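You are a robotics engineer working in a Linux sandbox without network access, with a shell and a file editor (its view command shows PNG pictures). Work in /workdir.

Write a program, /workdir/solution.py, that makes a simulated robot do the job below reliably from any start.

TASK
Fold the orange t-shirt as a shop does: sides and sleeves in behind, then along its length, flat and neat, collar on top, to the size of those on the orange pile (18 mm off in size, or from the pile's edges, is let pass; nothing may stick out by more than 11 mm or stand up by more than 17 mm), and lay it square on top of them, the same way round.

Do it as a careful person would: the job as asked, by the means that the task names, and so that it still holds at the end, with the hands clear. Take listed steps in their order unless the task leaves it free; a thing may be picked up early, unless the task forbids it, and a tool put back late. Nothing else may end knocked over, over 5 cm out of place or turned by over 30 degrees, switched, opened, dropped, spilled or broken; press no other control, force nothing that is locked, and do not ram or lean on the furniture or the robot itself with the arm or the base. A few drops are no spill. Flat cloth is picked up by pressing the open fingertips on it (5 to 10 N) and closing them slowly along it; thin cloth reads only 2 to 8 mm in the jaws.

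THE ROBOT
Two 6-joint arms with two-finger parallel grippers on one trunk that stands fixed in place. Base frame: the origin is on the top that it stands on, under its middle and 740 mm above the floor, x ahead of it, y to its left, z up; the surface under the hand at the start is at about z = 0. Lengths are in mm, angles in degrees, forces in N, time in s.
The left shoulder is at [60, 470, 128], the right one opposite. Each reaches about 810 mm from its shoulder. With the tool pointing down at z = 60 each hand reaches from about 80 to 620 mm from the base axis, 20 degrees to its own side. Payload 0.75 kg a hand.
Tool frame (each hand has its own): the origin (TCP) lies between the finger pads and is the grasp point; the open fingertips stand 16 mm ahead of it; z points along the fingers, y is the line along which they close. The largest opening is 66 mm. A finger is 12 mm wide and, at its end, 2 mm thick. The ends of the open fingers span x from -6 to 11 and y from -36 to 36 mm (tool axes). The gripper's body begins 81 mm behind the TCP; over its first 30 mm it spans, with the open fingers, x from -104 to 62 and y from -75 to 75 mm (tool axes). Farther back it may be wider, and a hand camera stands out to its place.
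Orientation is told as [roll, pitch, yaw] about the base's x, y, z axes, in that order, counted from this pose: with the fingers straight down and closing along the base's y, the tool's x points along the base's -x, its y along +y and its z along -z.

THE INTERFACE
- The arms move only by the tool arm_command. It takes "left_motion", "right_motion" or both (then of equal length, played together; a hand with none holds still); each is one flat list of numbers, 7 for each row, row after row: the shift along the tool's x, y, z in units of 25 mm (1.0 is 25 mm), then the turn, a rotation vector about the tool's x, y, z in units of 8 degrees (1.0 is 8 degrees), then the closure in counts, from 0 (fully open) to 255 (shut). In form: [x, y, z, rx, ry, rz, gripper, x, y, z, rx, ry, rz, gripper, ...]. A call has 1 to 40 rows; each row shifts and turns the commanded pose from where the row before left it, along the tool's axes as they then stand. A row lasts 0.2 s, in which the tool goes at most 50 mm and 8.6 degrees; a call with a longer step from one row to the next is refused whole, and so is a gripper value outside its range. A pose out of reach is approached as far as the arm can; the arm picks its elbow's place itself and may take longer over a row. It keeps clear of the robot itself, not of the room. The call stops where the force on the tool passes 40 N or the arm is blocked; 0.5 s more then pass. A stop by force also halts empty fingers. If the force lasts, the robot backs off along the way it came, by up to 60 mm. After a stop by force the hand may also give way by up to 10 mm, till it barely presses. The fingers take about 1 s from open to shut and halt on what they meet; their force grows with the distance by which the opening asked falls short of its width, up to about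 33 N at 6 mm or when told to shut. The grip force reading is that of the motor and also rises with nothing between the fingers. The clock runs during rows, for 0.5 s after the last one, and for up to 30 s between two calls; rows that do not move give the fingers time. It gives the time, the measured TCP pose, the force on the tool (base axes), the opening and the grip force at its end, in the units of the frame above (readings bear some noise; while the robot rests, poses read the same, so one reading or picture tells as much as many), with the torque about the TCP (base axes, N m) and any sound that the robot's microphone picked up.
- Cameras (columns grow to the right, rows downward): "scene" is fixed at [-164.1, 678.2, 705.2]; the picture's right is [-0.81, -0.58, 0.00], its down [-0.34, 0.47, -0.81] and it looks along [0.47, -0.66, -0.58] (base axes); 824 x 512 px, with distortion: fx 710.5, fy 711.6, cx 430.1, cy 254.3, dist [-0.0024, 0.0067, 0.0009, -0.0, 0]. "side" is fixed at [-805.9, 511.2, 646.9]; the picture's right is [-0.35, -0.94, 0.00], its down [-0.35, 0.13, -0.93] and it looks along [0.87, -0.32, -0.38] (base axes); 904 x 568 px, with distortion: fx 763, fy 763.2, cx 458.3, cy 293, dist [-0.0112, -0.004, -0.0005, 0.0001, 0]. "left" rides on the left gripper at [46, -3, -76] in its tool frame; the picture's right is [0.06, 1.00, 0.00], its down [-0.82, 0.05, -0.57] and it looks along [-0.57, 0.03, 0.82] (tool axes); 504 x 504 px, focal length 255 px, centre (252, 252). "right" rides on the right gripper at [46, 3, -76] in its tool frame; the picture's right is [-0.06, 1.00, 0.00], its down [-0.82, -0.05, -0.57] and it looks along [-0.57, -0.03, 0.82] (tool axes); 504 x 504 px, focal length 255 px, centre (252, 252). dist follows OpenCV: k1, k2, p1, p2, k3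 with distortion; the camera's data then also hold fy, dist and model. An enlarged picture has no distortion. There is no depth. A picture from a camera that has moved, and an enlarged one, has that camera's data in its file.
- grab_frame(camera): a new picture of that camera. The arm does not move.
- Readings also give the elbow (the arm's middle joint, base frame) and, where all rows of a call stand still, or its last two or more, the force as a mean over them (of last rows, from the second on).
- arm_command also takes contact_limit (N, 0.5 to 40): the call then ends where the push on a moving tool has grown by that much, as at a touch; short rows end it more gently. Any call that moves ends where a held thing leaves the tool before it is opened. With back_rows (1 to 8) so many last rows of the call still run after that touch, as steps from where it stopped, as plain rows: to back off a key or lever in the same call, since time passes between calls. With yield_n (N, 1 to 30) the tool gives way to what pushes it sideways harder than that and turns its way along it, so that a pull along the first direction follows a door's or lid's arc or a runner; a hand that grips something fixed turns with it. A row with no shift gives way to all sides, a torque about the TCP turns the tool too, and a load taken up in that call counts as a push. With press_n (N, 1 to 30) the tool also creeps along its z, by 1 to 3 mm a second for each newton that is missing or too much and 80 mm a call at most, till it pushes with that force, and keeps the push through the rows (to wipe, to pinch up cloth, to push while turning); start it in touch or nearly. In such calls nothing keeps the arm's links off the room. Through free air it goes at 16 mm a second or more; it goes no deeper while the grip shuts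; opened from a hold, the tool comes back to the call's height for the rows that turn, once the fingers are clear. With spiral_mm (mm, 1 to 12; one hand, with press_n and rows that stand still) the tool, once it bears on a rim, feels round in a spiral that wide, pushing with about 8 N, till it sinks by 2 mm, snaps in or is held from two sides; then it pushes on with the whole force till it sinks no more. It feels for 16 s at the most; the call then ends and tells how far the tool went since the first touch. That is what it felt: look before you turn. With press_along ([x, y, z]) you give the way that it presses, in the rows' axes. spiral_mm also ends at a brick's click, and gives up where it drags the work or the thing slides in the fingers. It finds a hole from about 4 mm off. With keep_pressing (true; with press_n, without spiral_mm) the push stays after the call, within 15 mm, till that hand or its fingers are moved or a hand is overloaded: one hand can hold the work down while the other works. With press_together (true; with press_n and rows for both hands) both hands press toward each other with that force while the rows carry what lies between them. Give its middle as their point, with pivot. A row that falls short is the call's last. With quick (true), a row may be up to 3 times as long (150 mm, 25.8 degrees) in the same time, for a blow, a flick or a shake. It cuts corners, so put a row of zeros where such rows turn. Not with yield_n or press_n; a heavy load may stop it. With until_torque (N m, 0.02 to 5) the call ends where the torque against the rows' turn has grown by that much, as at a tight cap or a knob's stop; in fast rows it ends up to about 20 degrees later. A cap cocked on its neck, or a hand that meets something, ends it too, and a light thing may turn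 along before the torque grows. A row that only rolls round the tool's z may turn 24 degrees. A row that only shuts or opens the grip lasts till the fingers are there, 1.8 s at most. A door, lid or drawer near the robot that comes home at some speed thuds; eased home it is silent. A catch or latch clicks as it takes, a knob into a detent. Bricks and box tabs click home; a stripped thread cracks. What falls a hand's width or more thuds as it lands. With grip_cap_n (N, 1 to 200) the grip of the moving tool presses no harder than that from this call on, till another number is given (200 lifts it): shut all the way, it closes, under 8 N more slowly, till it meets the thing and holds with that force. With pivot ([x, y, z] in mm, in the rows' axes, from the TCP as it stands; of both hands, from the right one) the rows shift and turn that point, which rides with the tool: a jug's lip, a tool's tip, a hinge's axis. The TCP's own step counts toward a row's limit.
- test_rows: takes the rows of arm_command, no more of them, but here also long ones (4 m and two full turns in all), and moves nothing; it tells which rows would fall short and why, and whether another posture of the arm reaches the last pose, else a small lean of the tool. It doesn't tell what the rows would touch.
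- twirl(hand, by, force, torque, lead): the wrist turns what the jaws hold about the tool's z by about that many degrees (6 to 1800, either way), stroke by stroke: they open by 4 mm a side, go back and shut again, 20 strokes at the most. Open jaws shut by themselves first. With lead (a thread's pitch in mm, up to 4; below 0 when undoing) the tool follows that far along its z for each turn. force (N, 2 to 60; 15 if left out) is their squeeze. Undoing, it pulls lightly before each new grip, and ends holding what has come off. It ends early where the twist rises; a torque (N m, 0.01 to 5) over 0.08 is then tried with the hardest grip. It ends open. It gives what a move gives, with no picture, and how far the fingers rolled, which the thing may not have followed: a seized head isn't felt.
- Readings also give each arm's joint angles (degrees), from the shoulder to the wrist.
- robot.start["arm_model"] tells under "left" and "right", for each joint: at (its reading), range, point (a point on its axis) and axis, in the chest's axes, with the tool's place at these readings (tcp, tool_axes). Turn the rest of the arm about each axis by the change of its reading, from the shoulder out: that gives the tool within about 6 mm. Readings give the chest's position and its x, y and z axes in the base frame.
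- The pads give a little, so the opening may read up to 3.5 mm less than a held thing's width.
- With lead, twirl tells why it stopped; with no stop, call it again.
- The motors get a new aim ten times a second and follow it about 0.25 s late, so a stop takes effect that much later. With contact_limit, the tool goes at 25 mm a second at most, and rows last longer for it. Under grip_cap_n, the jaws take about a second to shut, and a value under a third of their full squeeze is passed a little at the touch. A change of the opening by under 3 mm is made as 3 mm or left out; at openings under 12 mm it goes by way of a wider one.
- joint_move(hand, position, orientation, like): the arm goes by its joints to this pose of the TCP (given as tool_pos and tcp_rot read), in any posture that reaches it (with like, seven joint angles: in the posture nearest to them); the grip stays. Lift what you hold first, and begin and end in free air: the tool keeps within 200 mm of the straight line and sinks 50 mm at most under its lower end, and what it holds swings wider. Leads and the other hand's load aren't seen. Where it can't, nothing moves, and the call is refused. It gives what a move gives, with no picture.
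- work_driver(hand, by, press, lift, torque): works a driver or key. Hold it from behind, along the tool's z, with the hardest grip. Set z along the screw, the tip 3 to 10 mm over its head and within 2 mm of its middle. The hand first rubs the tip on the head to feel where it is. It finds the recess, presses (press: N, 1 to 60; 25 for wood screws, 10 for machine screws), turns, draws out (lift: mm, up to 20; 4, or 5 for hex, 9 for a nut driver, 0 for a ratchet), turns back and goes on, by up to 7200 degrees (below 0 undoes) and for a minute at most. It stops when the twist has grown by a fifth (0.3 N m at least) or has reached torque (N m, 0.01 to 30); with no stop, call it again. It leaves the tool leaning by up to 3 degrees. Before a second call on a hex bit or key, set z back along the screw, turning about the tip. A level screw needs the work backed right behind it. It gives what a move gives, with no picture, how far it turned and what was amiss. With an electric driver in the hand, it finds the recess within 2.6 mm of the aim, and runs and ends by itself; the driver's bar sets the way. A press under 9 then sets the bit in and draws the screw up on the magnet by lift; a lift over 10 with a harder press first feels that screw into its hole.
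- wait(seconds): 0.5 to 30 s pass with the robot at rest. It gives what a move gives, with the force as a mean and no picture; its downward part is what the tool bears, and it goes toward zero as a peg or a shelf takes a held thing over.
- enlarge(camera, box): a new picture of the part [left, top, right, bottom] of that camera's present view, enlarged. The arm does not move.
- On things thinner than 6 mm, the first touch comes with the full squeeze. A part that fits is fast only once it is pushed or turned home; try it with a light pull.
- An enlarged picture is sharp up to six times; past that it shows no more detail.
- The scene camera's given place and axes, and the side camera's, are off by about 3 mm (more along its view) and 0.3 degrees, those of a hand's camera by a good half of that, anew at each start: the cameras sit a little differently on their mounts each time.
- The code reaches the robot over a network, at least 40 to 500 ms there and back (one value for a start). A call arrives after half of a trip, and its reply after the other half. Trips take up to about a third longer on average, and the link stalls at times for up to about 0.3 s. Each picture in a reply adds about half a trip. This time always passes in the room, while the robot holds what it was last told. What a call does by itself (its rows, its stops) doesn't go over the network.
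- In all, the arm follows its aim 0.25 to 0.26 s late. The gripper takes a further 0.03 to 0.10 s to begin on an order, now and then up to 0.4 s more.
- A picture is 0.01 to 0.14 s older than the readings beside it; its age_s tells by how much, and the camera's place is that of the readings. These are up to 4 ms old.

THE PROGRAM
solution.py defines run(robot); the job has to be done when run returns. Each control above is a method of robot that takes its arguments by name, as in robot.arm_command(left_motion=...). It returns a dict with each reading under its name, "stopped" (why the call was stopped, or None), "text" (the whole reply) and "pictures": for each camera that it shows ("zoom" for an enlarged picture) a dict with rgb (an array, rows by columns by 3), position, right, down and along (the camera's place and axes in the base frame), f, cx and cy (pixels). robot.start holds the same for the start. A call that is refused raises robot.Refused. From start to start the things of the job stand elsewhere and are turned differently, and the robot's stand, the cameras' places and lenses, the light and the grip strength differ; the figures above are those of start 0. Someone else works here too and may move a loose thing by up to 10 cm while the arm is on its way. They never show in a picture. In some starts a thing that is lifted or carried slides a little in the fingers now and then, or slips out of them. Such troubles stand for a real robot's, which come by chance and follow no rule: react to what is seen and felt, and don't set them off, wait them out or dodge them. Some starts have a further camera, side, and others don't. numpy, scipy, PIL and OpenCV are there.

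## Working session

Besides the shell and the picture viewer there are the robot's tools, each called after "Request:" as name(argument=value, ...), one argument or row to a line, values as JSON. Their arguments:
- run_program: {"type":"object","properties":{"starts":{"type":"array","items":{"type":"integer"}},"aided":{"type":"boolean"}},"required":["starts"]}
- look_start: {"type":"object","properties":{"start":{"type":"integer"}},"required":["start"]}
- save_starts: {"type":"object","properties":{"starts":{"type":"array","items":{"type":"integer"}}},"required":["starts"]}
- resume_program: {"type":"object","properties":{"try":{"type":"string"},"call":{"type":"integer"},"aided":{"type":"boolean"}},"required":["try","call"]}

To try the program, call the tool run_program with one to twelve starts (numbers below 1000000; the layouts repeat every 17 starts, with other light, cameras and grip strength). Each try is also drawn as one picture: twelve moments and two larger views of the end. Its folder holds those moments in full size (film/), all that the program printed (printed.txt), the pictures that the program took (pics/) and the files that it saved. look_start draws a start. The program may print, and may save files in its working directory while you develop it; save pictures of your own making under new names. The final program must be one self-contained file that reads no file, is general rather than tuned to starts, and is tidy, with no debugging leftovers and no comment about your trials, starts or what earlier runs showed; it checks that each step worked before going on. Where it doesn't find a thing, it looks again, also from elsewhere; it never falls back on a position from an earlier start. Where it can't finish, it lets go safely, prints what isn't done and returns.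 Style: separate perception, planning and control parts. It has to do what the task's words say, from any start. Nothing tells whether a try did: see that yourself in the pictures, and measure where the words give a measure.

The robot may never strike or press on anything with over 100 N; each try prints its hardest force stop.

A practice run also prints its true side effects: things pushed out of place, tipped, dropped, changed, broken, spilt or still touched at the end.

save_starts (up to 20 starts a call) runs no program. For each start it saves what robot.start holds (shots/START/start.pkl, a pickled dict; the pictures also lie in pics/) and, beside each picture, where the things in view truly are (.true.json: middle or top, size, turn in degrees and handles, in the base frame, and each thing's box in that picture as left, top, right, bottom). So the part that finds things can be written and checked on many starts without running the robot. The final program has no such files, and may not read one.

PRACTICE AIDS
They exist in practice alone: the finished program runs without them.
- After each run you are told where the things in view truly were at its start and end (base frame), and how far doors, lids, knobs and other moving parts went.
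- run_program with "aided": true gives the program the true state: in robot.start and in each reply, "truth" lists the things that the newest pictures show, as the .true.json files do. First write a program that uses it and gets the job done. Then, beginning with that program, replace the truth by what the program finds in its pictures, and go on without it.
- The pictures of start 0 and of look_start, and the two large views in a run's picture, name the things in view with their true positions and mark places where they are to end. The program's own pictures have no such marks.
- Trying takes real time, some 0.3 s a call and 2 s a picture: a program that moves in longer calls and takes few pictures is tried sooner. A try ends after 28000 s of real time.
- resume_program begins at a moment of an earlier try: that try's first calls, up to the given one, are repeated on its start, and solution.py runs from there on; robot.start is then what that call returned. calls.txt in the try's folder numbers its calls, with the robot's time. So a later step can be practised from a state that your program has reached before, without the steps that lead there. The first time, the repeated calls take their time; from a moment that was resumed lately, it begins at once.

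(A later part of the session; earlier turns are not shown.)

View /tmp/a.png

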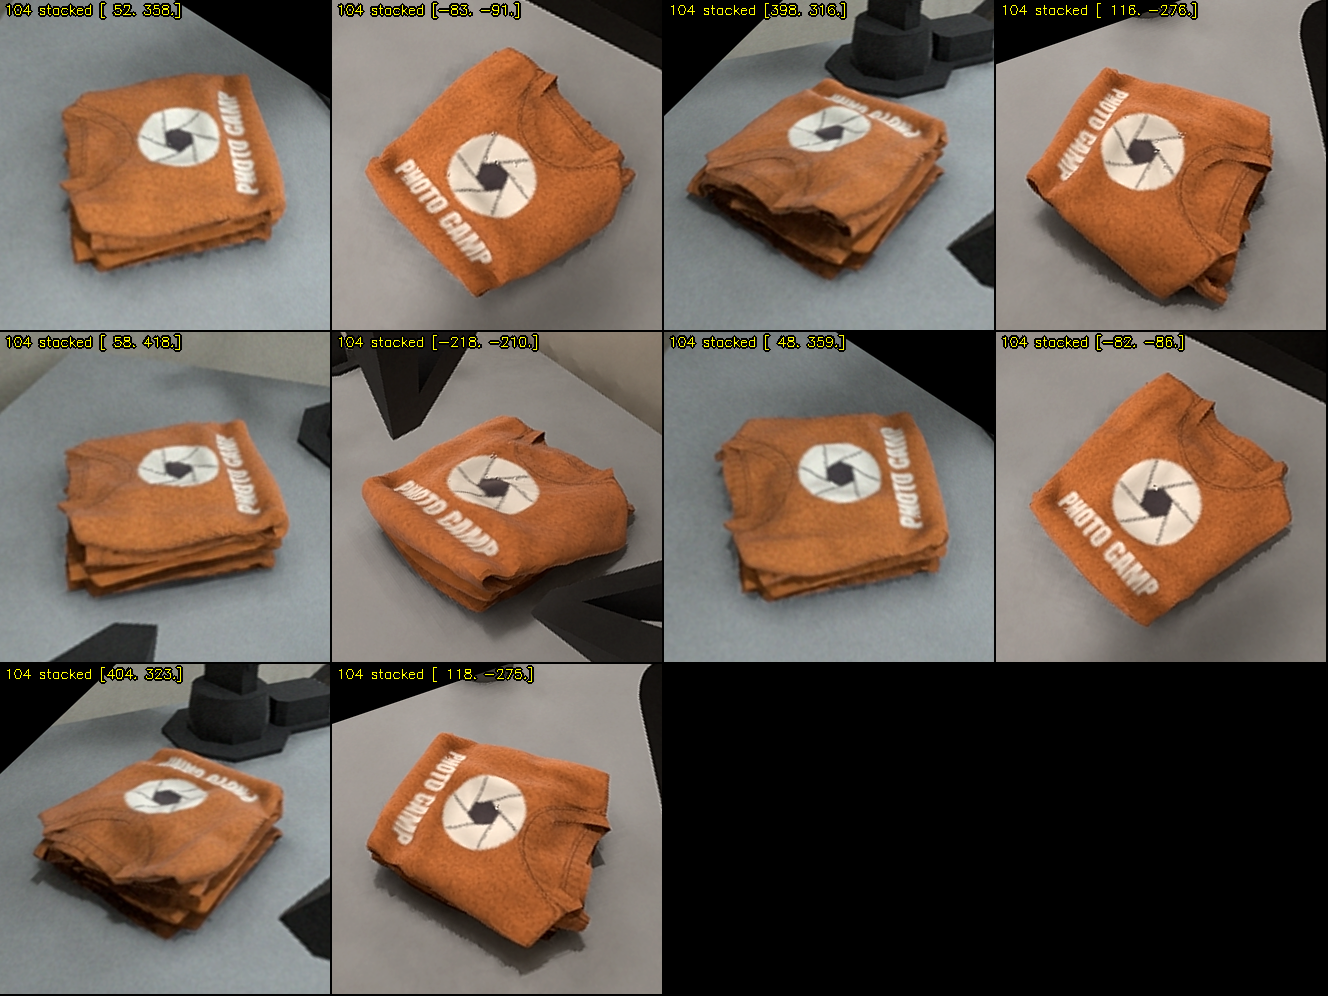

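```bash
cd /workdir; cat src/80_job.py
```

```text
# =============================================================================
# The job
# =============================================================================

WHOLE_TABLE = at_height(np.mgrid[-20:800:80, -600:601:80].reshape(2, -1).T, 0.0)
TIME_LIMIT, TIME_FOR_AN_ATTEMPT = 1200.0, 280.0      # s
MOST_TROUBLES = 14
MOST_SPREADING_COST, MOST_FOLDING_COST = 135.0, 80.0


class Job:
    """The steps of the job, each checked before the next."""

    def __init__(self, robot):
        self.rig = Rig(robot)
        self.hands = Handler(self.rig)
        self.reach = Reach()
        self.random = np.random.default_rng(1)
        self.table = self.site = self.top = None
        self.pile = self.mark = None         # where the pile is now, and the print that shows on top of it
        self.found = None                    # the same when the pile was first seen
        self.home = None                     # where the pile is to end, once it has been slid
        self.loaded = False                  # whether the shirt has been laid on the pile
        self.missed = []                     # places where a pinch caught nothing
        self.troubles = 0
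        self.leniency = 1.0                  # by which the limits for a good fold widen as folds are rejected

    def may_go_on(self, time_needed=0.0):
        return self.rig.reading["time_s"] + time_needed < TIME_LIMIT and self.troubles < MOST_TROUBLES

    def plan_site(self):
        self.site = Site(self.table, self.pile, self.home or self.pile, self.reach)

    # ----- looking -----

    def survey(self):
        """Calibrate, and find the table, the pile and the shirt."""
        rig, used, views = self.rig, {hand: [] for hand in HANDS}, []
        fixed = [View(name, picture, rig.calibration) for name, picture in rig.robot.start["pictures"].items() if name not in HANDS]
        for _ in range(3):
            views += self.hands.look_at(WHOLE_TABLE, used, 3)
            cloth = cloth_in_view(views)[0]
            if len(cloth) < 100:
                continue
            close = self.hands.look_at(spots_around(cloth, 25.0, 30.0, 35.0), used, 3)
            views += close
            agreement = calibrate(rig.calibration, views[-14:] + fixed)
            trace("calib", 100 * agreement); rig.robot.extra['cal'] = rig.calibration.values  #dev
            self.found = find_pile(views[-12:]) if agreement > 0.5 else None
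            if self.found:
                self.pile, self.mark = self.found
                self.table, self.top = find_table(views), TopView(close, pile=self.pile)
                trace("pile", self.pile.centre, bearing(self.pile.ahead), self.pile.local(self.mark.centre), self.mark.height); rig.robot.extra['pile'] = vars(self.pile); truth()  #dev
                return
        raise Trouble("the shirt and the pile were not found")

    def print_on_pile(self, views):
        """The print that was last seen on top of the pile, as these views show it; None if they don't."""
        mark = find_print(views, self.mark.centre, self.mark.height)
        if mark and self.loaded:
            mark.ahead = self.mark.ahead     # the text curls round the soft shirt's fold, and tells no direction
        alike = mark and abs(mark.height - self.mark.height) < 16.0 and abs(mark.offset_from(self.mark)[1]) < 35.0
        return mark if alike else None

    def move_pile(self, pile):
        self.pile, self.mark = pile, self.mark.moved_like(self.pile, pile)

    def locate_pile(self, expected):
        """Look for the pile where it is expected; returns whether it was seen."""
        self.move_pile(expected)
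        used, views = {hand: [] for hand in HANDS}, []
        for margin in (160.0, 200.0, 260.0):
            views += self.hands.look_at(spots_around([self.mark.centre], margin, self.mark.height), used, 2)
            mark = self.print_on_pile(views)
            if mark:
                self.pile, self.mark = self.pile.moved_like(self.mark, mark), mark
                trace("pileat", self.pile.centre, bearing(self.pile.ahead), mark.height, len(views)); truth()  #dev
                return True
        trace("pile unseen")  #dev
        return False

    def inspect(self, places, z=3.0):
        """Look at the shirt, which should be at these places, till all its outline is seen."""
        used = {hand: [] for hand in HANDS}
        views = self.hands.look_at(spots_around(places, 70.0, 0.0, 55.0), used, 2)
        mark = self.print_on_pile(views)
        if mark and mark.offset_from(self.mark)[0] > 20.0:
            self.locate_pile(self.pile.moved_like(self.mark, mark))
            self.plan_site()
        for _ in range(3):
            self.top = TopView(views, z=z, pile=self.pile)
            unseen = self.top.unseen_rim() if self.top.shows_cloth() else WHOLE_TABLE
            if len(unseen) < 40:
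                break
            views += self.hands.look_at(spots_around(unseen, 130.0), used)
        DEV_inspected(self, len(views), z)  #dev

    def recover(self, trouble, places):
        """Put down what is held after a step has failed, and look at the shirt anew."""
        print("Trying again, since %s." % trouble)
        trace("trouble", trouble)  #dev
        self.troubles += 1
        lifted = any(self.rig.tip(hand)[2] > 70.0 for hand in self.hands.holding)
        self.missed += [self.rig.tip(hand) for hand in self.hands.empty()]
        self.hands.put_down()
        self.inspect(spots_around([MIDDLE], 250.0) if lifted or not len(places) else places)

    def doubt(self, points):
        """A cost for pinching again where a pinch has caught nothing."""
        return 12.0 * sum(norm(points - place).min() < 35.0 for place in self.missed)

    # ----- moving the pile -----

    def slide_pile(self, goal, tolerance=NEAR_ENOUGH):
        """Slide the pile till it is near a place; returns whether it was seen where it ended."""
        seen = False
        height, force = (PILE_HEIGHT + 12.0, 14.0) if self.loaded else (PILE_HEIGHT - 1.0, 11.0)
        for _ in range(4):
            plan = plan_drag(self.pile, goal, height) if self.pile.offset_from(goal)[0] > tolerance else None
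            if plan is None:
                break
            hand, path = plan
            self.home, shift = self.home or self.pile, (path.tcp[-1] - path.tcp[0])[:2]
            try:
                self.hands.drag(hand, path, force)
            except Trouble:
                self.hands.put_down()
                shift = shift / 2
            seen = self.locate_pile(replace(self.pile, centre=self.pile.centre + shift))
        return seen or self.locate_pile(self.pile)

    def make_room(self):
        """Slide the pile aside if it lies where the shirt has to be spread."""
        self.plan_site()
        goal = self.site.parking(self.top.places())
        trace("park", goal.centre)  #dev
        if self.pile.offset_from(goal)[0] > 60.0:
            self.slide_pile(goal, 60.0)
            self.plan_site()

    def fetch_pile(self, strip):
        """Slide the pile to where both hands reach over it."""
        if self.home is None:
            self.locate_pile(self.pile)
            self.home = home_between(self.found[0], self.pile)
        self.plan_site()
        grasp, room = waist_grasp(self.top, strip), replace(strip, length=strip.length + 20.0, width=strip.width + 30.0)
        goals = (goal for goal in self.site.stagings_beside(room) if plan_stacking(grasp, self.site.on_left, strip, goal, self.home))
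        goal = next(goals, None)
        if goal is None:
            raise Trouble("the hands can't carry the shirt to the pile")
        trace("fetch", goal.centre)  #dev
        if not self.slide_pile(goal):
            raise Trouble("the pile isn't seen")

    def pile_is_home(self):
        return self.home is None or (np.abs(self.pile.offset_from(self.home)) < [35.0, 25.0]).all()

    # ----- spreading -----

    def pinch_alone(self, hand, pinch, top=None):
        tilt, spin = pinch.posture(hand, self.pile)
        point = pinch.point if top is None else fingers_fit(top, pinch.point[:2], spin + 90.0, Touch.opening, 24.0)
        self.hands.pinch({hand: fingertip_pose(point, tilt, spin)})

    def pinch_a_corner(self):
        """Pinch a corner of the cloth that stands well out, or else its part on the pile; returns the hand that has it."""
        options = [(-300.0, Pinch(at_height(corner, PILE_HEIGHT + 6.0), 0.0, 90.0), None)
                   for corner in [*self.pile.corners(-40.0), self.pile.centre]]
        if self.top.shows_cloth():
            options += [(score - 15 * self.site.crowding(pinch.point[None], 45.0, 25.0), pinch, self.top)
                        for score, pinch in corner_pinches(self.top)]
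        _, hand, pinch, top = max(
            ((score - 10 * self.doubt(pinch.point[None]) - 6 * pinch.cost(hand, self.pile) - self.random.uniform(0, 25), hand, pinch, top)
             for score, pinch, top in options for hand in HANDS), key=lambda option: option[0])
        self.pinch_alone(hand, pinch, top)
        if self.loaded:
            self.loaded, self.mark = False, self.found[1].moved_like(self.found[0], self.pile)
        return hand

    def draw_out(self, hand):
        """Let the cloth hang from one hand, draw it out on the table and pinch its far end with the other."""
        line, other = self.site.for_drawing_out(hand), OTHER[hand]
        self.hands.carry(plan_drawing_out(hand, *self.hands.start_of(hand), line, self.pile), 48.0)
        used = {other: []}
        for margin in (90.0, 200.0):
            views = self.hands.look_at(spots_around(line.point(np.arange(0, 200, 40.0), 0.0), margin), used)
            top = TopView(views, pile=self.pile)
            trace("tail", len(views)); truth()  #dev
            if top.shows_cloth(2000.0):
                self.pinch_alone(other, tail_pinch(top, self.rig.tip(hand)), top)
                return norm(self.rig.tip("left") - self.rig.tip("right"))
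        raise Trouble("the cloth's end isn't seen")

    def shake_out(self):
        """Find two far corners of the cloth by letting it hang, and lay it out by them."""
        hand = self.pinch_a_corner()
        span = self.draw_out(hand)
        for wanted in (505.0, 440.0):
            trace("span", span)  #dev
            if span > wanted:
                break
            self.hands.let_go([hand])
            self.rig.travel({hand: parked(hand)})
            hand = OTHER[hand]
            span = self.draw_out(hand)
        frame = self.site.for_shaking_out(span)
        trace("shake", span, frame.centre, bearing(frame.ahead)); self.tag = "shake"  #dev
        self.hands.carry(plan_shaking_out({hand: self.hands.start_of(hand) for hand in HANDS}, span, frame, self.site), 45.0)
        self.hands.let_go(HANDS)
        self.inspect(np.vstack([frame.point(-depth, np.linspace(-1, 1, 9) * (span / 2 - 0.4 * depth)) for depth in (0, 100, 200, 300)]))

    def lay_out(self, seen, tried):
        """Lay the shirt out by the best grasp, less readily by one that was tried; returns its frame, or None if none serves."""
        options = []
        for (onward, grasp), hand in itertools.product(spreading_grasps(seen, tried[-1].hold if tried else None), HANDS):
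            goal, cost = self.site.placements.best(self.site.laying_cost(grasp.hold, hand))
            cost += self.site.grasp_cost(grasp, hand) + self.doubt(grasp.points)
            options.append((cost + onward + 40.0 * sum(done.hold is grasp.hold for done in tried), grasp, hand, goal))
        trace("options", [(round(min(o[0], 999)), o[1].hold is BY_HEM, o[2][0]) for o in options])  #dev
        for cost, grasp, hand, goal in sorted(options, key=lambda option: option[0])[:5]:
            paths = plan_lay_in_frame(grasp, hand, goal, self.pile) if cost < MOST_SPREADING_COST else None
            if paths:
                self.tag = 'hem' if grasp.hold is BY_HEM else 'sleeve'  #dev
                trace("lay", self.tag, hand, grasp.points, goal.centre, bearing(goal.ahead), grasp.face_up, grasp.more_leeway, grasp.more_depth)  #dev
                self.hands.lay(paths, grasp.hold, goal)
                tried.append(grasp)
                self.inspect(goal.point(*np.vstack([PATTERN.points[::10], 0.5 * PATTERN.points[::20]]).T))
                return goal
        return None

    # ----- folding -----

    def fold_first_side(self, flat):
        """Fold one side of the flat shirt in behind; returns the strip to expect and that side, or None if the arms can't."""
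        site, options = self.site, []
        for grasp, hand in itertools.product([side_grasp(self.top, flat, side) for side in (1, -1)], HANDS):
            cost = site.grasp_cost(grasp, hand) + self.doubt(grasp.points)
            if cost < MOST_FOLDING_COST:
                goal, laying = site.for_first_fold(grasp.hold, hand)
                tucking = site.tucking_cost(grasp.hold, hand)[site.placements.distance(flat).argmin()] + IMPOSSIBLE * (not site.suits_waist(flat))
                options += [(cost + laying, grasp, hand, goal), (cost + tucking, grasp, hand, flat)]
        trace("first options", [(round(min(o[0], 999)), int(o[1].hold.way[1]), o[2][0], o[3] is flat) for o in options])  #dev
        for cost, grasp, hand, goal in sorted(options, key=lambda option: option[0])[:3]:
            paths = (plan_tuck if goal is flat else plan_lay_in_frame)(grasp, hand, goal, self.pile) if cost < MOST_FOLDING_COST else None
            if paths:
                trace("first", goal is flat, hand, grasp.hold.way[1], grasp.points, goal.centre, bearing(goal.ahead)); self.tag = "first"  #dev
                self.hands.lay(paths, grasp.hold, goal)
                self.inspect(goal.point(*PATTERN.points[::10].T), 6.0)
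                return goal, int(grasp.hold.way[1])
        return None

    def fold_second_side(self, expected, done):
        """Fold the other side in behind, to suit the first; returns the strip, or None if a fold is amiss."""
        for _ in range(3):
            strip = measure_half_folded(self.top, expected, done, self.leniency)
            if strip is None:
                return None
            grasp = side_grasp(self.top, strip, -done)
            hands = sorted(HANDS, key=lambda hand: self.site.grasp_cost(grasp, hand))
            paths = plan_tuck(grasp, hands[0], strip, self.pile) or plan_tuck(grasp, hands[1], strip, self.pile)
            if paths is None:
                return None
            try:
                trace("second", hands[0], grasp.points, strip.centre, bearing(strip.ahead)); self.tag = "strip"  #dev
                self.hands.lay(paths, grasp.hold, strip)
            except Trouble as trouble:
                self.recover(trouble, strip.point(*PATTERN.points[::10].T))
                continue
            self.inspect(strip.covering(), 9.0)
            return measure_strip(self.top, strip, self.leniency)
        return None

    def make_strip(self, spoilt):
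        """Spread the shirt, from scratch if it is spoilt, and fold both its sides in behind; returns the strip that is left."""
        tried, laid = [], None
        while self.may_go_on():
            try:
                stays_up = bool(laid) and tried[-1].hold is BY_HEM and tried[-1].face_up
                seen = Sighting(self.top, laid, stays_up) if self.top.shows_cloth() and not spoilt else None
                trace("seen", *(["collar" * bool(seen.collar), "hem" * bool(seen.hem), seen.hem and seen.hem.width, "up" * seen.face_up, "flat" * bool(seen.flat)] if seen else []))  #dev
                folded = seen and seen.flat and self.fold_first_side(seen.flat)
                if folded:
                    spoilt = True
                    strip = self.fold_second_side(*folded)
                    if strip:
                        return strip
                    self.leniency += 0.15
                laid = self.lay_out(seen, tried) if seen and not spoilt else None
                if laid is None:
                    self.shake_out()
                    spoilt, tried = False, []
            except Trouble as trouble:
                laid = None
                self.recover(trouble, self.top.places())
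        raise Trouble("the shirt could not be spread and folded")

    # ----- stacking -----

    def stack(self, strip):
        """Fold the strip along its length as it is laid on the pile."""
        while strip and self.troubles < MOST_TROUBLES:
            grasp = waist_grasp(self.top, strip)
            paths = plan_stacking(grasp, self.site.on_left, strip, self.pile, self.home)
            if paths is None:
                raise Trouble("the hands can't carry the shirt to the pile")
            try:
                trace("stack", grasp.points, strip.centre, bearing(strip.ahead), self.pile.centre, bearing(self.pile.ahead))  #dev
                self.hands.lay(paths, BY_WAIST, self.pile)
                self.loaded, self.top, self.mark = True, TopView([]), replace(self.mark, height=LOADED_HEIGHT)
                return
            except Trouble as trouble:
                self.recover(trouble, strip.covering())
                strip = measure_strip(self.top, strip, self.leniency)
        raise Trouble("the shirt came undone on its way to the pile")

    def pat_humps(self, views):
        """Press down the humps that these views show on the folded shirt; returns whether there were any."""
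        humps = find_humps(top_surface(views, self.pile), 10.0)
        for hump in humps:
            place = self.pile.point(*np.clip(self.pile.local(hump), 32.0 - PILE_SIZE / 2, PILE_SIZE / 2 - 32.0))
            pat = Pinch(at_height(place, PILE_HEIGHT + 12.0), 0.0, 90.0)
            hand = min(HANDS, key=lambda hand: pat.cost(hand, self.pile))
            trace("pat", self.pile.local(hump), hump[2])  #dev
            try:
                self.hands.pat(hand, fingertip_pose(pat.point, *pat.posture(hand, self.pile)))
            except Trouble:
                self.hands.put_down()
        return bool(humps)

    def smooth_packet(self):
        """Flatten the folded shirt and check it, twice if it seems amiss; raises Trouble if it is."""
        used, views = {hand: [] for hand in HANDS}, []
        for _ in range(2):
            views += self.hands.look_round(self.pile, used)
            DEV_packet(self, views, 'stacked')  #dev
            if self.pat_humps(views):
                used = {hand: [] for hand in HANDS}
                views = self.hands.look_round(self.pile, used)
                DEV_packet(self, views, 'patted')  #dev
            mark = find_print(views, self.pile.centre, LOADED_HEIGHT)
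            self.mark = replace(mark, ahead=self.pile.ahead) if mark else self.mark
            fault = packet_fault(views, mark, self.pile)
            trace("packet", len(views), fault, *([self.pile.local(mark.centre), mark.offset_from(self.pile)[1], mark.height] if mark else []))  #dev
            if fault is None:
                return
        raise Trouble(fault)

    def return_pile(self):
        """Slide the pile, with the shirt on it, back to its place; raises Trouble if the shirt has slid on it."""
        if self.pile.offset_from(self.home)[0] > NEAR_ENOUGH:
            seen = self.slide_pile(self.home)
            views = self.hands.look_round(self.pile, {hand: [] for hand in HANDS})
            DEV_packet(self, views, 'back')  #dev
            if not seen or np.median(overhangs(views, self.pile, PILE_HEIGHT + 6.0), 1).max() > OFF_SIZE + 4.0:
                raise Trouble("the shirt has slid on the pile")

    def attempt(self, again):
        """Fold the shirt and lay it on the pile; returns what went wrong, or None."""
        try:
            if again and not self.loaded:
                self.inspect(spots_around([MIDDLE], 250.0))
            self.make_room()
            strip = self.make_strip(spoilt=again)
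            self.fetch_pile(strip)
            self.stack(strip)
            self.smooth_packet()
            self.return_pile()
        except Trouble as trouble:
            trace("failed", trouble)  #dev
            self.troubles += 1
            self.hands.put_down()
            return str(trouble)
        return None

    def run(self):
        """Do the job; returns what is left undone."""
        self.survey()
        fault = self.attempt(again=False)
        while fault and self.may_go_on(TIME_FOR_AN_ATTEMPT):
            print("Folding the shirt anew, since %s." % fault)
            fault = self.attempt(again=True)
        if not self.pile_is_home():
            self.slide_pile(self.home)
        self.rig.travel({hand: parked(hand) for hand in HANDS})
        return [words for words in (fault, None if self.pile_is_home() else "the pile isn't back in its place") if words]


def run(robot):
    job = Job(robot)
    try:
        undone = job.run()
    except Trouble as trouble:
        job.hands.put_down()
        undone = [str(trouble)]
    print("Not done: %s." % "; ".join(undone) if undone else "The shirt lies folded on the pile.")
```

```bash
cd /workdir; cat src/00_head.py src/40_shirt.py src/45_folded.py
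```

```text
"""Spread a crumpled t-shirt, fold it as a shop does and lay it square on the pile.

Lengths are in mm and angles in degrees, in the robot's base frame; the table is z = 0.
The parts are: geometry, perception, planning, control, and the job that ties them together.
"""
import itertools
import re
from contextlib import suppress
from dataclasses import dataclass, replace
from functools import cache

import cv2
import numpy as np
from scipy import ndimage
from scipy.spatial import cKDTree
from scipy.spatial.transform import Rotation

HANDS = ("left", "right")
SIDE = {"left": 1.0, "right": -1.0}
OTHER = {"left": "right", "right": "left"}
UP = np.array([0.0, 0.0, 1.0])


class Trouble(Exception):
    """A step could not be done."""



# =============================================================================
# Perception: the shirt's shape
# =============================================================================

# One half of the flat shirt, as (along, across) from its middle; `along` runs towards the collar.
HEM_CORNER, ARMPIT, CUFF = np.array([-242.0, 168.0]), np.array([34.0, 168.0]), np.array([24.0, 207.0])
SLEEVE_TIP, SHOULDER_END, NECK_POINT = np.array([116.0, 265.0]), np.array([194.0, 149.0]), np.array([242.0, 56.0])
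HALF_PATTERN = np.array([HEM_CORNER, ARMPIT, CUFF, SLEEVE_TIP, SHOULDER_END, NECK_POINT, (231.0, 32.0), (227.0, 10.0)])
DISC_ALONG = 115.0
SHIRT_LENGTH = NECK_POINT[0] - HEM_CORNER[0]


def both_halves(half):
    """A closed, anticlockwise polygon from its left half, given from the hem up."""
    return np.vstack([half * [1, -1], half[::-1]])


def mirrored(point, side):
    return np.asarray(point) * [1, side]


class Outline:
    """Evenly spaced points round an anticlockwise polygon, with their outward normals."""
    STEP = 4.0

    def __init__(self, polygon):
        ring = np.vstack([polygon, polygon[:1]])
        self.points = resample(ring, max(int(norm(np.diff(ring, axis=0)).sum() / self.STEP), 12))[:-1]
        self.normals = -left_of(unit(np.roll(self.points, -2, 0) - np.roll(self.points, 2, 0)))

    @classmethod
    def of(cls, top, mask=None):
        """The outline of the cloth in a top view; `real` tells where its edge was seen."""
        mask = top.mask if mask is None else mask
        contour = max(cv2.findContours(mask.astype(np.uint8), cv2.RETR_EXTERNAL, cv2.CHAIN_APPROX_NONE)[0], key=len)
        polygon = ndimage.gaussian_filter1d(top.grid.to_table(contour[:, 0]), 1.0, axis=0, mode="wrap")
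        outline = cls(polygon if cv2.contourArea(polygon.astype(np.float32), True) > 0 else polygon[::-1])
        outline.points += outline.normals * top.grid.step / 2
        outline.real = top.grid.sample(top.seen, outline.points + 7 * outline.normals) > 0.5
        return outline

    def sharpness(self, reach=24.0):
        """By how many degrees the outline turns round each point, and the direction in which that corner points."""
        steps = int(reach / self.STEP)
        before = unit(self.points - np.roll(self.points, steps, 0))
        after = unit(np.roll(self.points, -steps, 0) - self.points)
        return wrap(bearing(after) - bearing(before)), -left_of(unit(before + after))


PATTERN_POLYGON = both_halves(HALF_PATTERN)
PATTERN = Outline(PATTERN_POLYGON)
_along, _across = PATTERN.points.T
PARTS = {"whole": np.ones(len(_along), bool), "collar": (_along > SHOULDER_END[0]) & (np.abs(_across) < 130)}
for _side in (1, -1):
    PARTS["half", _side] = _side * _across > -NECK_POINT[1] - 5
    PARTS["shoulder", _side] = PARTS["half", _side] & (_along > CUFF[0] - 1)


class PatternMatcher:
    """Lays the pattern of the flat shirt, or a part of it, on an outline."""

    def __init__(self, top):
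        self.outline = Outline.of(top)
        self.points, self.normals = self.outline.points[self.outline.real], self.outline.normals[self.outline.real]
        self.tree = cKDTree(np.hstack([self.points, 22.0 * self.normals]))

    def nearest(self, frame, part):
        """For the pattern's points: their places, the outline's like points, and how far off these are."""
        places, normals = frame.point(*PATTERN.points[part].T), PATTERN.normals[part] @ frame.axes()
        distance, index = self.tree.query(np.hstack([places, 22.0 * normals]))
        return places, index, distance

    def support(self, frame, part, tolerance=9.0):
        """The share of a part of the pattern that the outline follows."""
        return np.mean(self.nearest(frame, PARTS[part])[2] < tolerance)

    def refine(self, frame, part):
        for scale in (14, 10, 8, 6, 5, 5):
            places, index, distance = self.nearest(frame, PARTS[part])
            weight = 1 / (1 + (distance / scale) ** 2)
            normals, lever = self.normals[index], left_of(places - frame.centre) / 200.0
            slopes = np.column_stack([normals, np.sum(normals * lever, 1)]) * weight[:, None]
            misses = np.sum((self.points[index] - places) * normals, 1) * weight
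            step = np.linalg.solve(slopes.T @ slopes + 0.05 * np.eye(3), slopes.T @ misses)
            frame = shirt_frame(frame.centre + step[:2], bearing(frame.ahead) + np.degrees(step[2] / 200.0))
        return frame

    def guesses(self, part, count=10):
        """Places of the pattern that many pairs of like edges vote for."""
        model, facing = PATTERN.points[PARTS[part]][::2], bearing(PATTERN.normals[PARTS[part]][::2])
        middle = model.mean(0)
        grid = Grid(self.points.min(0) - 300, self.points.max(0) + 300, 8.0)
        peaks = []
        for angle in np.arange(0.0, 360.0, 4.0):
            axes = shirt_frame(np.zeros(2), angle).axes()
            seen, known = np.nonzero(np.abs(wrap(bearing(self.normals)[:, None] - facing - angle)) < 14)
            column, row = np.round(grid.to_pixels(self.points[seen] - (model[known] - middle) @ axes)).astype(int).T
            keep = (np.minimum(row, column) >= 0) & (row < grid.shape[0]) & (column < grid.shape[1])
            votes = np.bincount(row[keep] * grid.shape[1] + column[keep], minlength=np.prod(grid.shape))
            votes = cv2.GaussianBlur(votes.reshape(grid.shape).astype(np.float32), (0, 0), 0.9)
            best = np.unravel_index(votes.argmax(), grid.shape)
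            peaks.append((votes[best], shirt_frame(grid.to_table(best[::-1]) - middle @ axes, angle)))
        chosen = []
        for _, frame in sorted(peaks, key=lambda peak: -peak[0]):
            if all(frame.ahead @ other.ahead < 0.985 for other in chosen):
                chosen.append(frame)
        return chosen[:count]

    def fit(self, part):
        """The place of the shirt that suits a part of its pattern best."""
        frames = [self.refine(frame, part) for frame in self.guesses(part)]
        return max(frames, key=lambda frame: self.support(frame, part) + 0.5 * self.support(frame, "whole"))

    def sleeve_tip(self, frame, side):
        """The end of a sleeve on the outline, whether it lies flat or crumpled; None if it is missing."""
        offsets = frame.local(self.points) * [1, side] - SLEEVE_TIP
        near = (norm(offsets) < 125.0) & (offsets[:, 0] > -75.0)
        if not near.any():
            return None
        return self.points[near][(offsets[near] @ [0.1, 1.0] - 0.2 * norm(offsets[near])).argmax()]


def shirt_frame(centre, angle):
    return Box(centre, heading(angle), SHIRT_LENGTH, 2 * HEM_CORNER[1])


def fingers_fit(top, wanted, closing, opening, reach=45.0):
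    """The place nearest to the wanted one where both open fingertips come down on the cloth."""
    depth = ndimage.distance_transform_edt(top.mask) * top.grid.step - top.grid.step / 2
    offsets = np.mgrid[-reach:reach + 1:1.5, -reach:reach + 1:1.5].reshape(2, -1).T
    along = heading(closing)
    ends = np.array([way * opening / 2 * along + aside * left_of(along) for way in (1, -1) for aside in (-5.0, 5.0)])
    inside = top.grid.sample(depth, wanted + offsets[:, None] + ends).min(1)
    return at_height(wanted + offsets[(norm(offsets) + 12.0 * np.maximum(2.5 - inside, 0)).argmin()], 0.0)


def find_collar(matcher):
    """The shirt's frame as its collar or a shoulder shows it, and whether the collar lies flat; None in a heap."""
    needs = {"collar": (8.0, 0.85), ("shoulder", 1): (10.0, 0.78), ("shoulder", -1): (10.0, 0.78)}
    best = 0.0, None, False
    for anchor in PARTS:
        frame = matcher.fit(anchor)
        own = {part: matcher.refine(frame, part) for part in needs}
        flat = [part for part, (tolerance, share) in needs.items() if matcher.support(own[part], part, tolerance) > share]
        if flat:
            frame = own[flat[0]]
            score = matcher.support(frame, "whole", 16.0) + 0.1 * len(flat)
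            if score > best[0] and np.mean(depth_inside(frame.corners(110.0), matcher.points) > 0) > 0.97:
                best = score, frame, "collar" in flat
    return best[1:]


def find_hems(outline):
    """Frames for the straight edges between two corners that could be the hem, the likeliest first."""
    points, count = outline.points, len(outline.points)
    sharp = outline.sharpness(32.0)[0]
    corners = np.nonzero((sharp > 42.0) & (sharp == ndimage.maximum_filter1d(sharp, 13, mode="wrap")))[0]
    found = []
    for first, last in itertools.permutations(corners, 2):
        width = norm(points[last] - points[first])
        if 190.0 < width < 356.0:
            ahead = left_of(unit(points[last] - points[first]))
            frame = Box((points[first] + points[last]) / 2 - HEM_CORNER[0] * ahead, ahead, SHIRT_LENGTH, width)
            between = (first + np.arange((last - first) % count)) % count
            edge = np.abs(frame.local(points[between])[:, 0] - HEM_CORNER[0])
            sides = np.array([points[(first - 28) % count] - points[first], points[(last + 28) % count] - points[last]])
            slant = np.abs(wrap(bearing(sides) - bearing(ahead))).max()
            misfit = edge.mean() + slant / 3 + abs(width - 2 * HEM_CORNER[1]) / 6
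            depth = frame.local(points)[:, 0].max() - HEM_CORNER[0]
            if edge.max() < 28.0 and misfit < 46.0 and depth > 270.0 + 2.0 * misfit and outline.real[between].mean() > 0.7:
                found.append((misfit, frame))
    return [frame for _, frame in sorted(found, key=lambda option: option[0])]


def face_up(top, frame, presumed, trusted):
    """Whether the print shows where it would on a shirt that lies so with its front up; as presumed if none shows.

    The disc alone tells it only in a frame that is trusted.
    """
    value = top.rgb.max(-1)
    at_a_fold = top.grid.morph(top.mask, cv2.MORPH_CLOSE, 56) & (value > 1.05 * np.median(value[top.mask]))
    offset = frame.local(top.grid.points()) - [DISC_ALONG, 0.0]
    on_disc = norm(offset) < DISC_RADIUS + 25
    on_text = (np.abs(offset + [TEXT_BELOW_DISC, 0.0]) < np.array(TEXT_SIZE) / 2 + 14).all(-1)
    printed = ~top.orange & (top.grid.morph(top.mask, cv2.MORPH_ERODE, 5) | (at_a_fold & on_disc))
    whole, in_place, text = (np.sum(printed & part) * top.grid.step ** 2 for part in (True, on_disc | on_text, on_text))
    if whole < 200:
        return presumed
    legible = text > 300 and np.ptp(offset[printed & on_text][:, 1]) > 2 * DISC_RADIUS + 14
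    return bool(in_place > 0.7 * whole and (legible or (trusted and in_place > 1200)))


def print_offset(top, frame):
    """How far the printed disc is from where it belongs in a frame, in the frame's axes; None if it isn't seen whole."""
    near = norm(top.grid.points() - frame.point(DISC_ALONG, 0.0)) < 130.0
    disc, score = find_disc(top.rgb * near[..., None], top.grid)
    return frame.local(disc) - [DISC_ALONG, 0.0] if score > 0.5 else None


BODY = both_halves(np.array([(-195.0, 138.0), (165.0, 138.0), (222.0, 62.0), (205.0, 30.0)]))


def find_flat(top, hem):
    """The frame of a shirt whose whole body lies spread, face up, from this hem on; None if it doesn't."""
    offset = print_offset(top, hem)
    if offset is None or abs(offset[0]) > 25.0 or abs(offset[1]) > 45.0 or hem.width < 300.0:
        return None
    disc = hem.point(DISC_ALONG + offset[0], offset[1])
    ahead = unit(disc - hem.point(HEM_CORNER[0], 0.0))
    frame = shirt_frame(disc - DISC_ALONG * ahead, bearing(ahead))
    bare = top.grid.fill(frame.point(*BODY.T)) & top.seen & ~top.mask
    beyond = top.mask & ~top.grid.morph(top.grid.fill(frame.point(*PATTERN_POLYGON.T)), cv2.MORPH_DILATE, 36)
    trace("flat", offset, bare.sum() * 4, beyond.sum() * 4)  #dev
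    return frame if (bare | beyond).sum() * top.grid.step ** 2 < 500 else None


class Sighting:
    """What a top view shows of the unfolded shirt: frames for its collar end and its hem, where these are found.

    `laid` is the frame in which it has just been laid out, if any.
    """

    def __init__(self, top, laid=None, presumed_up=False):
        self.top, self.matcher = top, PatternMatcher(top)
        self.collar, collar_flat = find_collar(self.matcher)
        known, limits = (self.collar, [90.0, 35.0]) if self.collar else (laid, [130.0, 40.0])
        hems = [hem for hem in find_hems(self.matcher.outline) if known is None or (np.abs(hem.offset_from(known)) < limits).all()]
        self.hem = hems[0] if hems else None
        self.flat = self.hem and find_flat(top, self.hem)
        self.face_up = any(face_up(top, frame, presumed_up and not collar_flat, known is not None)
                           for frame in (self.flat, self.hem, self.collar) if frame)


# =============================================================================
# Perception: the shirt while it is being folded
# =============================================================================

# With both sides folded in, the strip is so wide at its waist. It narrows towards the collar,
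# since the shoulders open out a little while they hang free in the last fold.
STRIP_WIDTH, TAPER = 197.0, 0.01
OFF_SIZE, STICKING_OUT, STANDING_UP = 18.0, 11.0, 17.0      # what is let pass in the folded shirt


def half_width(along):
    return STRIP_WIDTH / 2 - TAPER * along


def straight_edge(top, frame, side):
    """The line that the outline follows along one side of a frame: offset, slope, and how far it strays; None if unseen."""
    if not top.shows_cloth():
        return None
    outline = Outline.of(top)
    along, across = (frame.local(outline.points) * [1, side]).T
    on_edge = outline.real & (side * outline.normals @ left_of(frame.ahead) > 0.7) & (along > -215) & (along < 190) & (across > 30)
    if on_edge.sum() < 50:
        return None
    along, across, weight = along[on_edge], across[on_edge], np.ones(on_edge.sum())
    for _ in range(5):
        slope, offset = np.polyfit(along, across, 1, w=weight)
        misses = across - offset - slope * along
        weight = 1 / np.sqrt(1 + (misses / 3.0) ** 2)
    return offset, slope, np.percentile(np.abs(misses), 97)


def cloth_ends(top, frame, across):
    """How far along a frame the cloth begins and ends, at this distance from its middle line."""
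    along = np.arange(-320.0, 321.0)
    covered = top.grid.sample(top.mask, frame.point(along[:, None], across + np.linspace(-10.0, 10.0, 5))).mean(1) > 0.5
    return along[covered][[0, -1]] if covered.any() else np.zeros(2)


def centred(top, strip):
    """The strip, slid along till it ends at the cloth's neck points, with the length that the cloth has."""
    hem, neck = np.mean([cloth_ends(top, strip, side * NECK_POINT[1]) for side in (1, -1)], 0) + [0.0, 3.0]
    return replace(strip, centre=strip.point(neck - NECK_POINT[0], 0.0), length=neck - hem)


def is_regular(top, strip, strays, leniency):
    """Whether a strip with such uneven creases is straight enough, has its full length and has the print in its middle."""
    disc = print_offset(top, strip)
    trace("regular", strip.length, strip.width, strays, disc)  #dev
    return disc is not None and (np.abs([*disc, strays, strip.length - SHIRT_LENGTH]) < leniency * np.array([16.0, 15.0, 14.0, 24.0])).all()


def measure_half_folded(top, expected, side, leniency):
    """The strip that begins at the crease of a shirt with one side folded in; None if that fold is amiss."""
    crease = straight_edge(top, expected, side)
    if crease is None:
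        return None
    offset, slope, strays = crease
    angle = bearing(expected.ahead) + side * np.degrees(np.arctan(slope + TAPER))
    strip = centred(top, Box(expected.point(0.0, side * (offset - STRIP_WIDTH / 2)), heading(angle), SHIRT_LENGTH, STRIP_WIDTH))
    hem, shoulder = cloth_ends(top, strip, -side * STRIP_WIDTH / 2)
    trace("half", offset, np.degrees(slope), hem, shoulder)  #dev
    return strip if is_regular(top, strip, strays, 1.1 * leniency) and shoulder - hem > 390.0 else None


def measure_strip(top, expected, leniency):
    """The strip that is left with both sides folded in; None if it isn't straight, even and of the right size."""
    edges = [straight_edge(top, expected, side) for side in (1, -1)]
    if None in edges:
        return None
    (left, left_slope, left_strays), (right, right_slope, right_strays) = edges
    angle = bearing(expected.ahead) + np.degrees(np.arctan((left_slope - right_slope) / 2))
    strip = centred(top, Box(expected.point(0.0, (left - right) / 2), heading(angle), SHIRT_LENGTH, left + right))
    ends = np.array([HEM_CORNER[0], SHOULDER_END[0]])
    misfit = strip.width + (left_slope + right_slope) * ends - 2 * half_width(ends)
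    trace("strip", strip.width + (left_slope + right_slope) * ends, misfit)  #dev
    sized = np.abs(misfit + 3.0).max() < 18.0 * leniency and abs(misfit.mean() + 3.0) < 12.0 * leniency
    return strip if is_regular(top, strip, max(left_strays, right_strays), leniency) and sized else None


def packet_fault(views, mark, pile):
    """What is amiss with the folded shirt that bears this print and should lie on the pile; None if nothing is."""
    if mark is None or mark.height < PILE_HEIGHT + 8.0:
        return "the shirt doesn't lie face up on the pile"
    if (np.abs(pile.local(mark.centre) - [DISC_ALONG - PACKET_LENGTH / 2, 0.0]) > 20.0).any() or mark.ahead @ pile.ahead < 0.6:
        return "the shirt doesn't lie square on the pile"
    over = np.maximum(overhangs(views, pile, PILE_HEIGHT + 6.0), overhangs(views, pile, 20.0) - 14.0)
    trace("over", over.max(1), np.percentile(over, 75, axis=1), overhangs(views, pile, 20.0).max(1))  #dev
    farthest, edges = over.max(1), np.percentile(over, 75, axis=1).clip(0.0)
    if (farthest > OFF_SIZE - 2.0).any() or (farthest.reshape(2, 2).sum(1) > OFF_SIZE + 2.0).any():
        return "the shirt reaches too far over the pile's edges"
    if (farthest > edges + STICKING_OUT).any():
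        return "a part of the shirt sticks out"
    surface = top_surface(views, pile)
    trace("surface", len(surface), np.percentile(surface[:, 2], [10, 50, 90, 99, 100]) if len(surface) else 0)  #dev
    if mark.height > LOADED_HEIGHT + 22.0 or find_humps(surface, STANDING_UP):
        return "the shirt doesn't lie flat"
    return None
```

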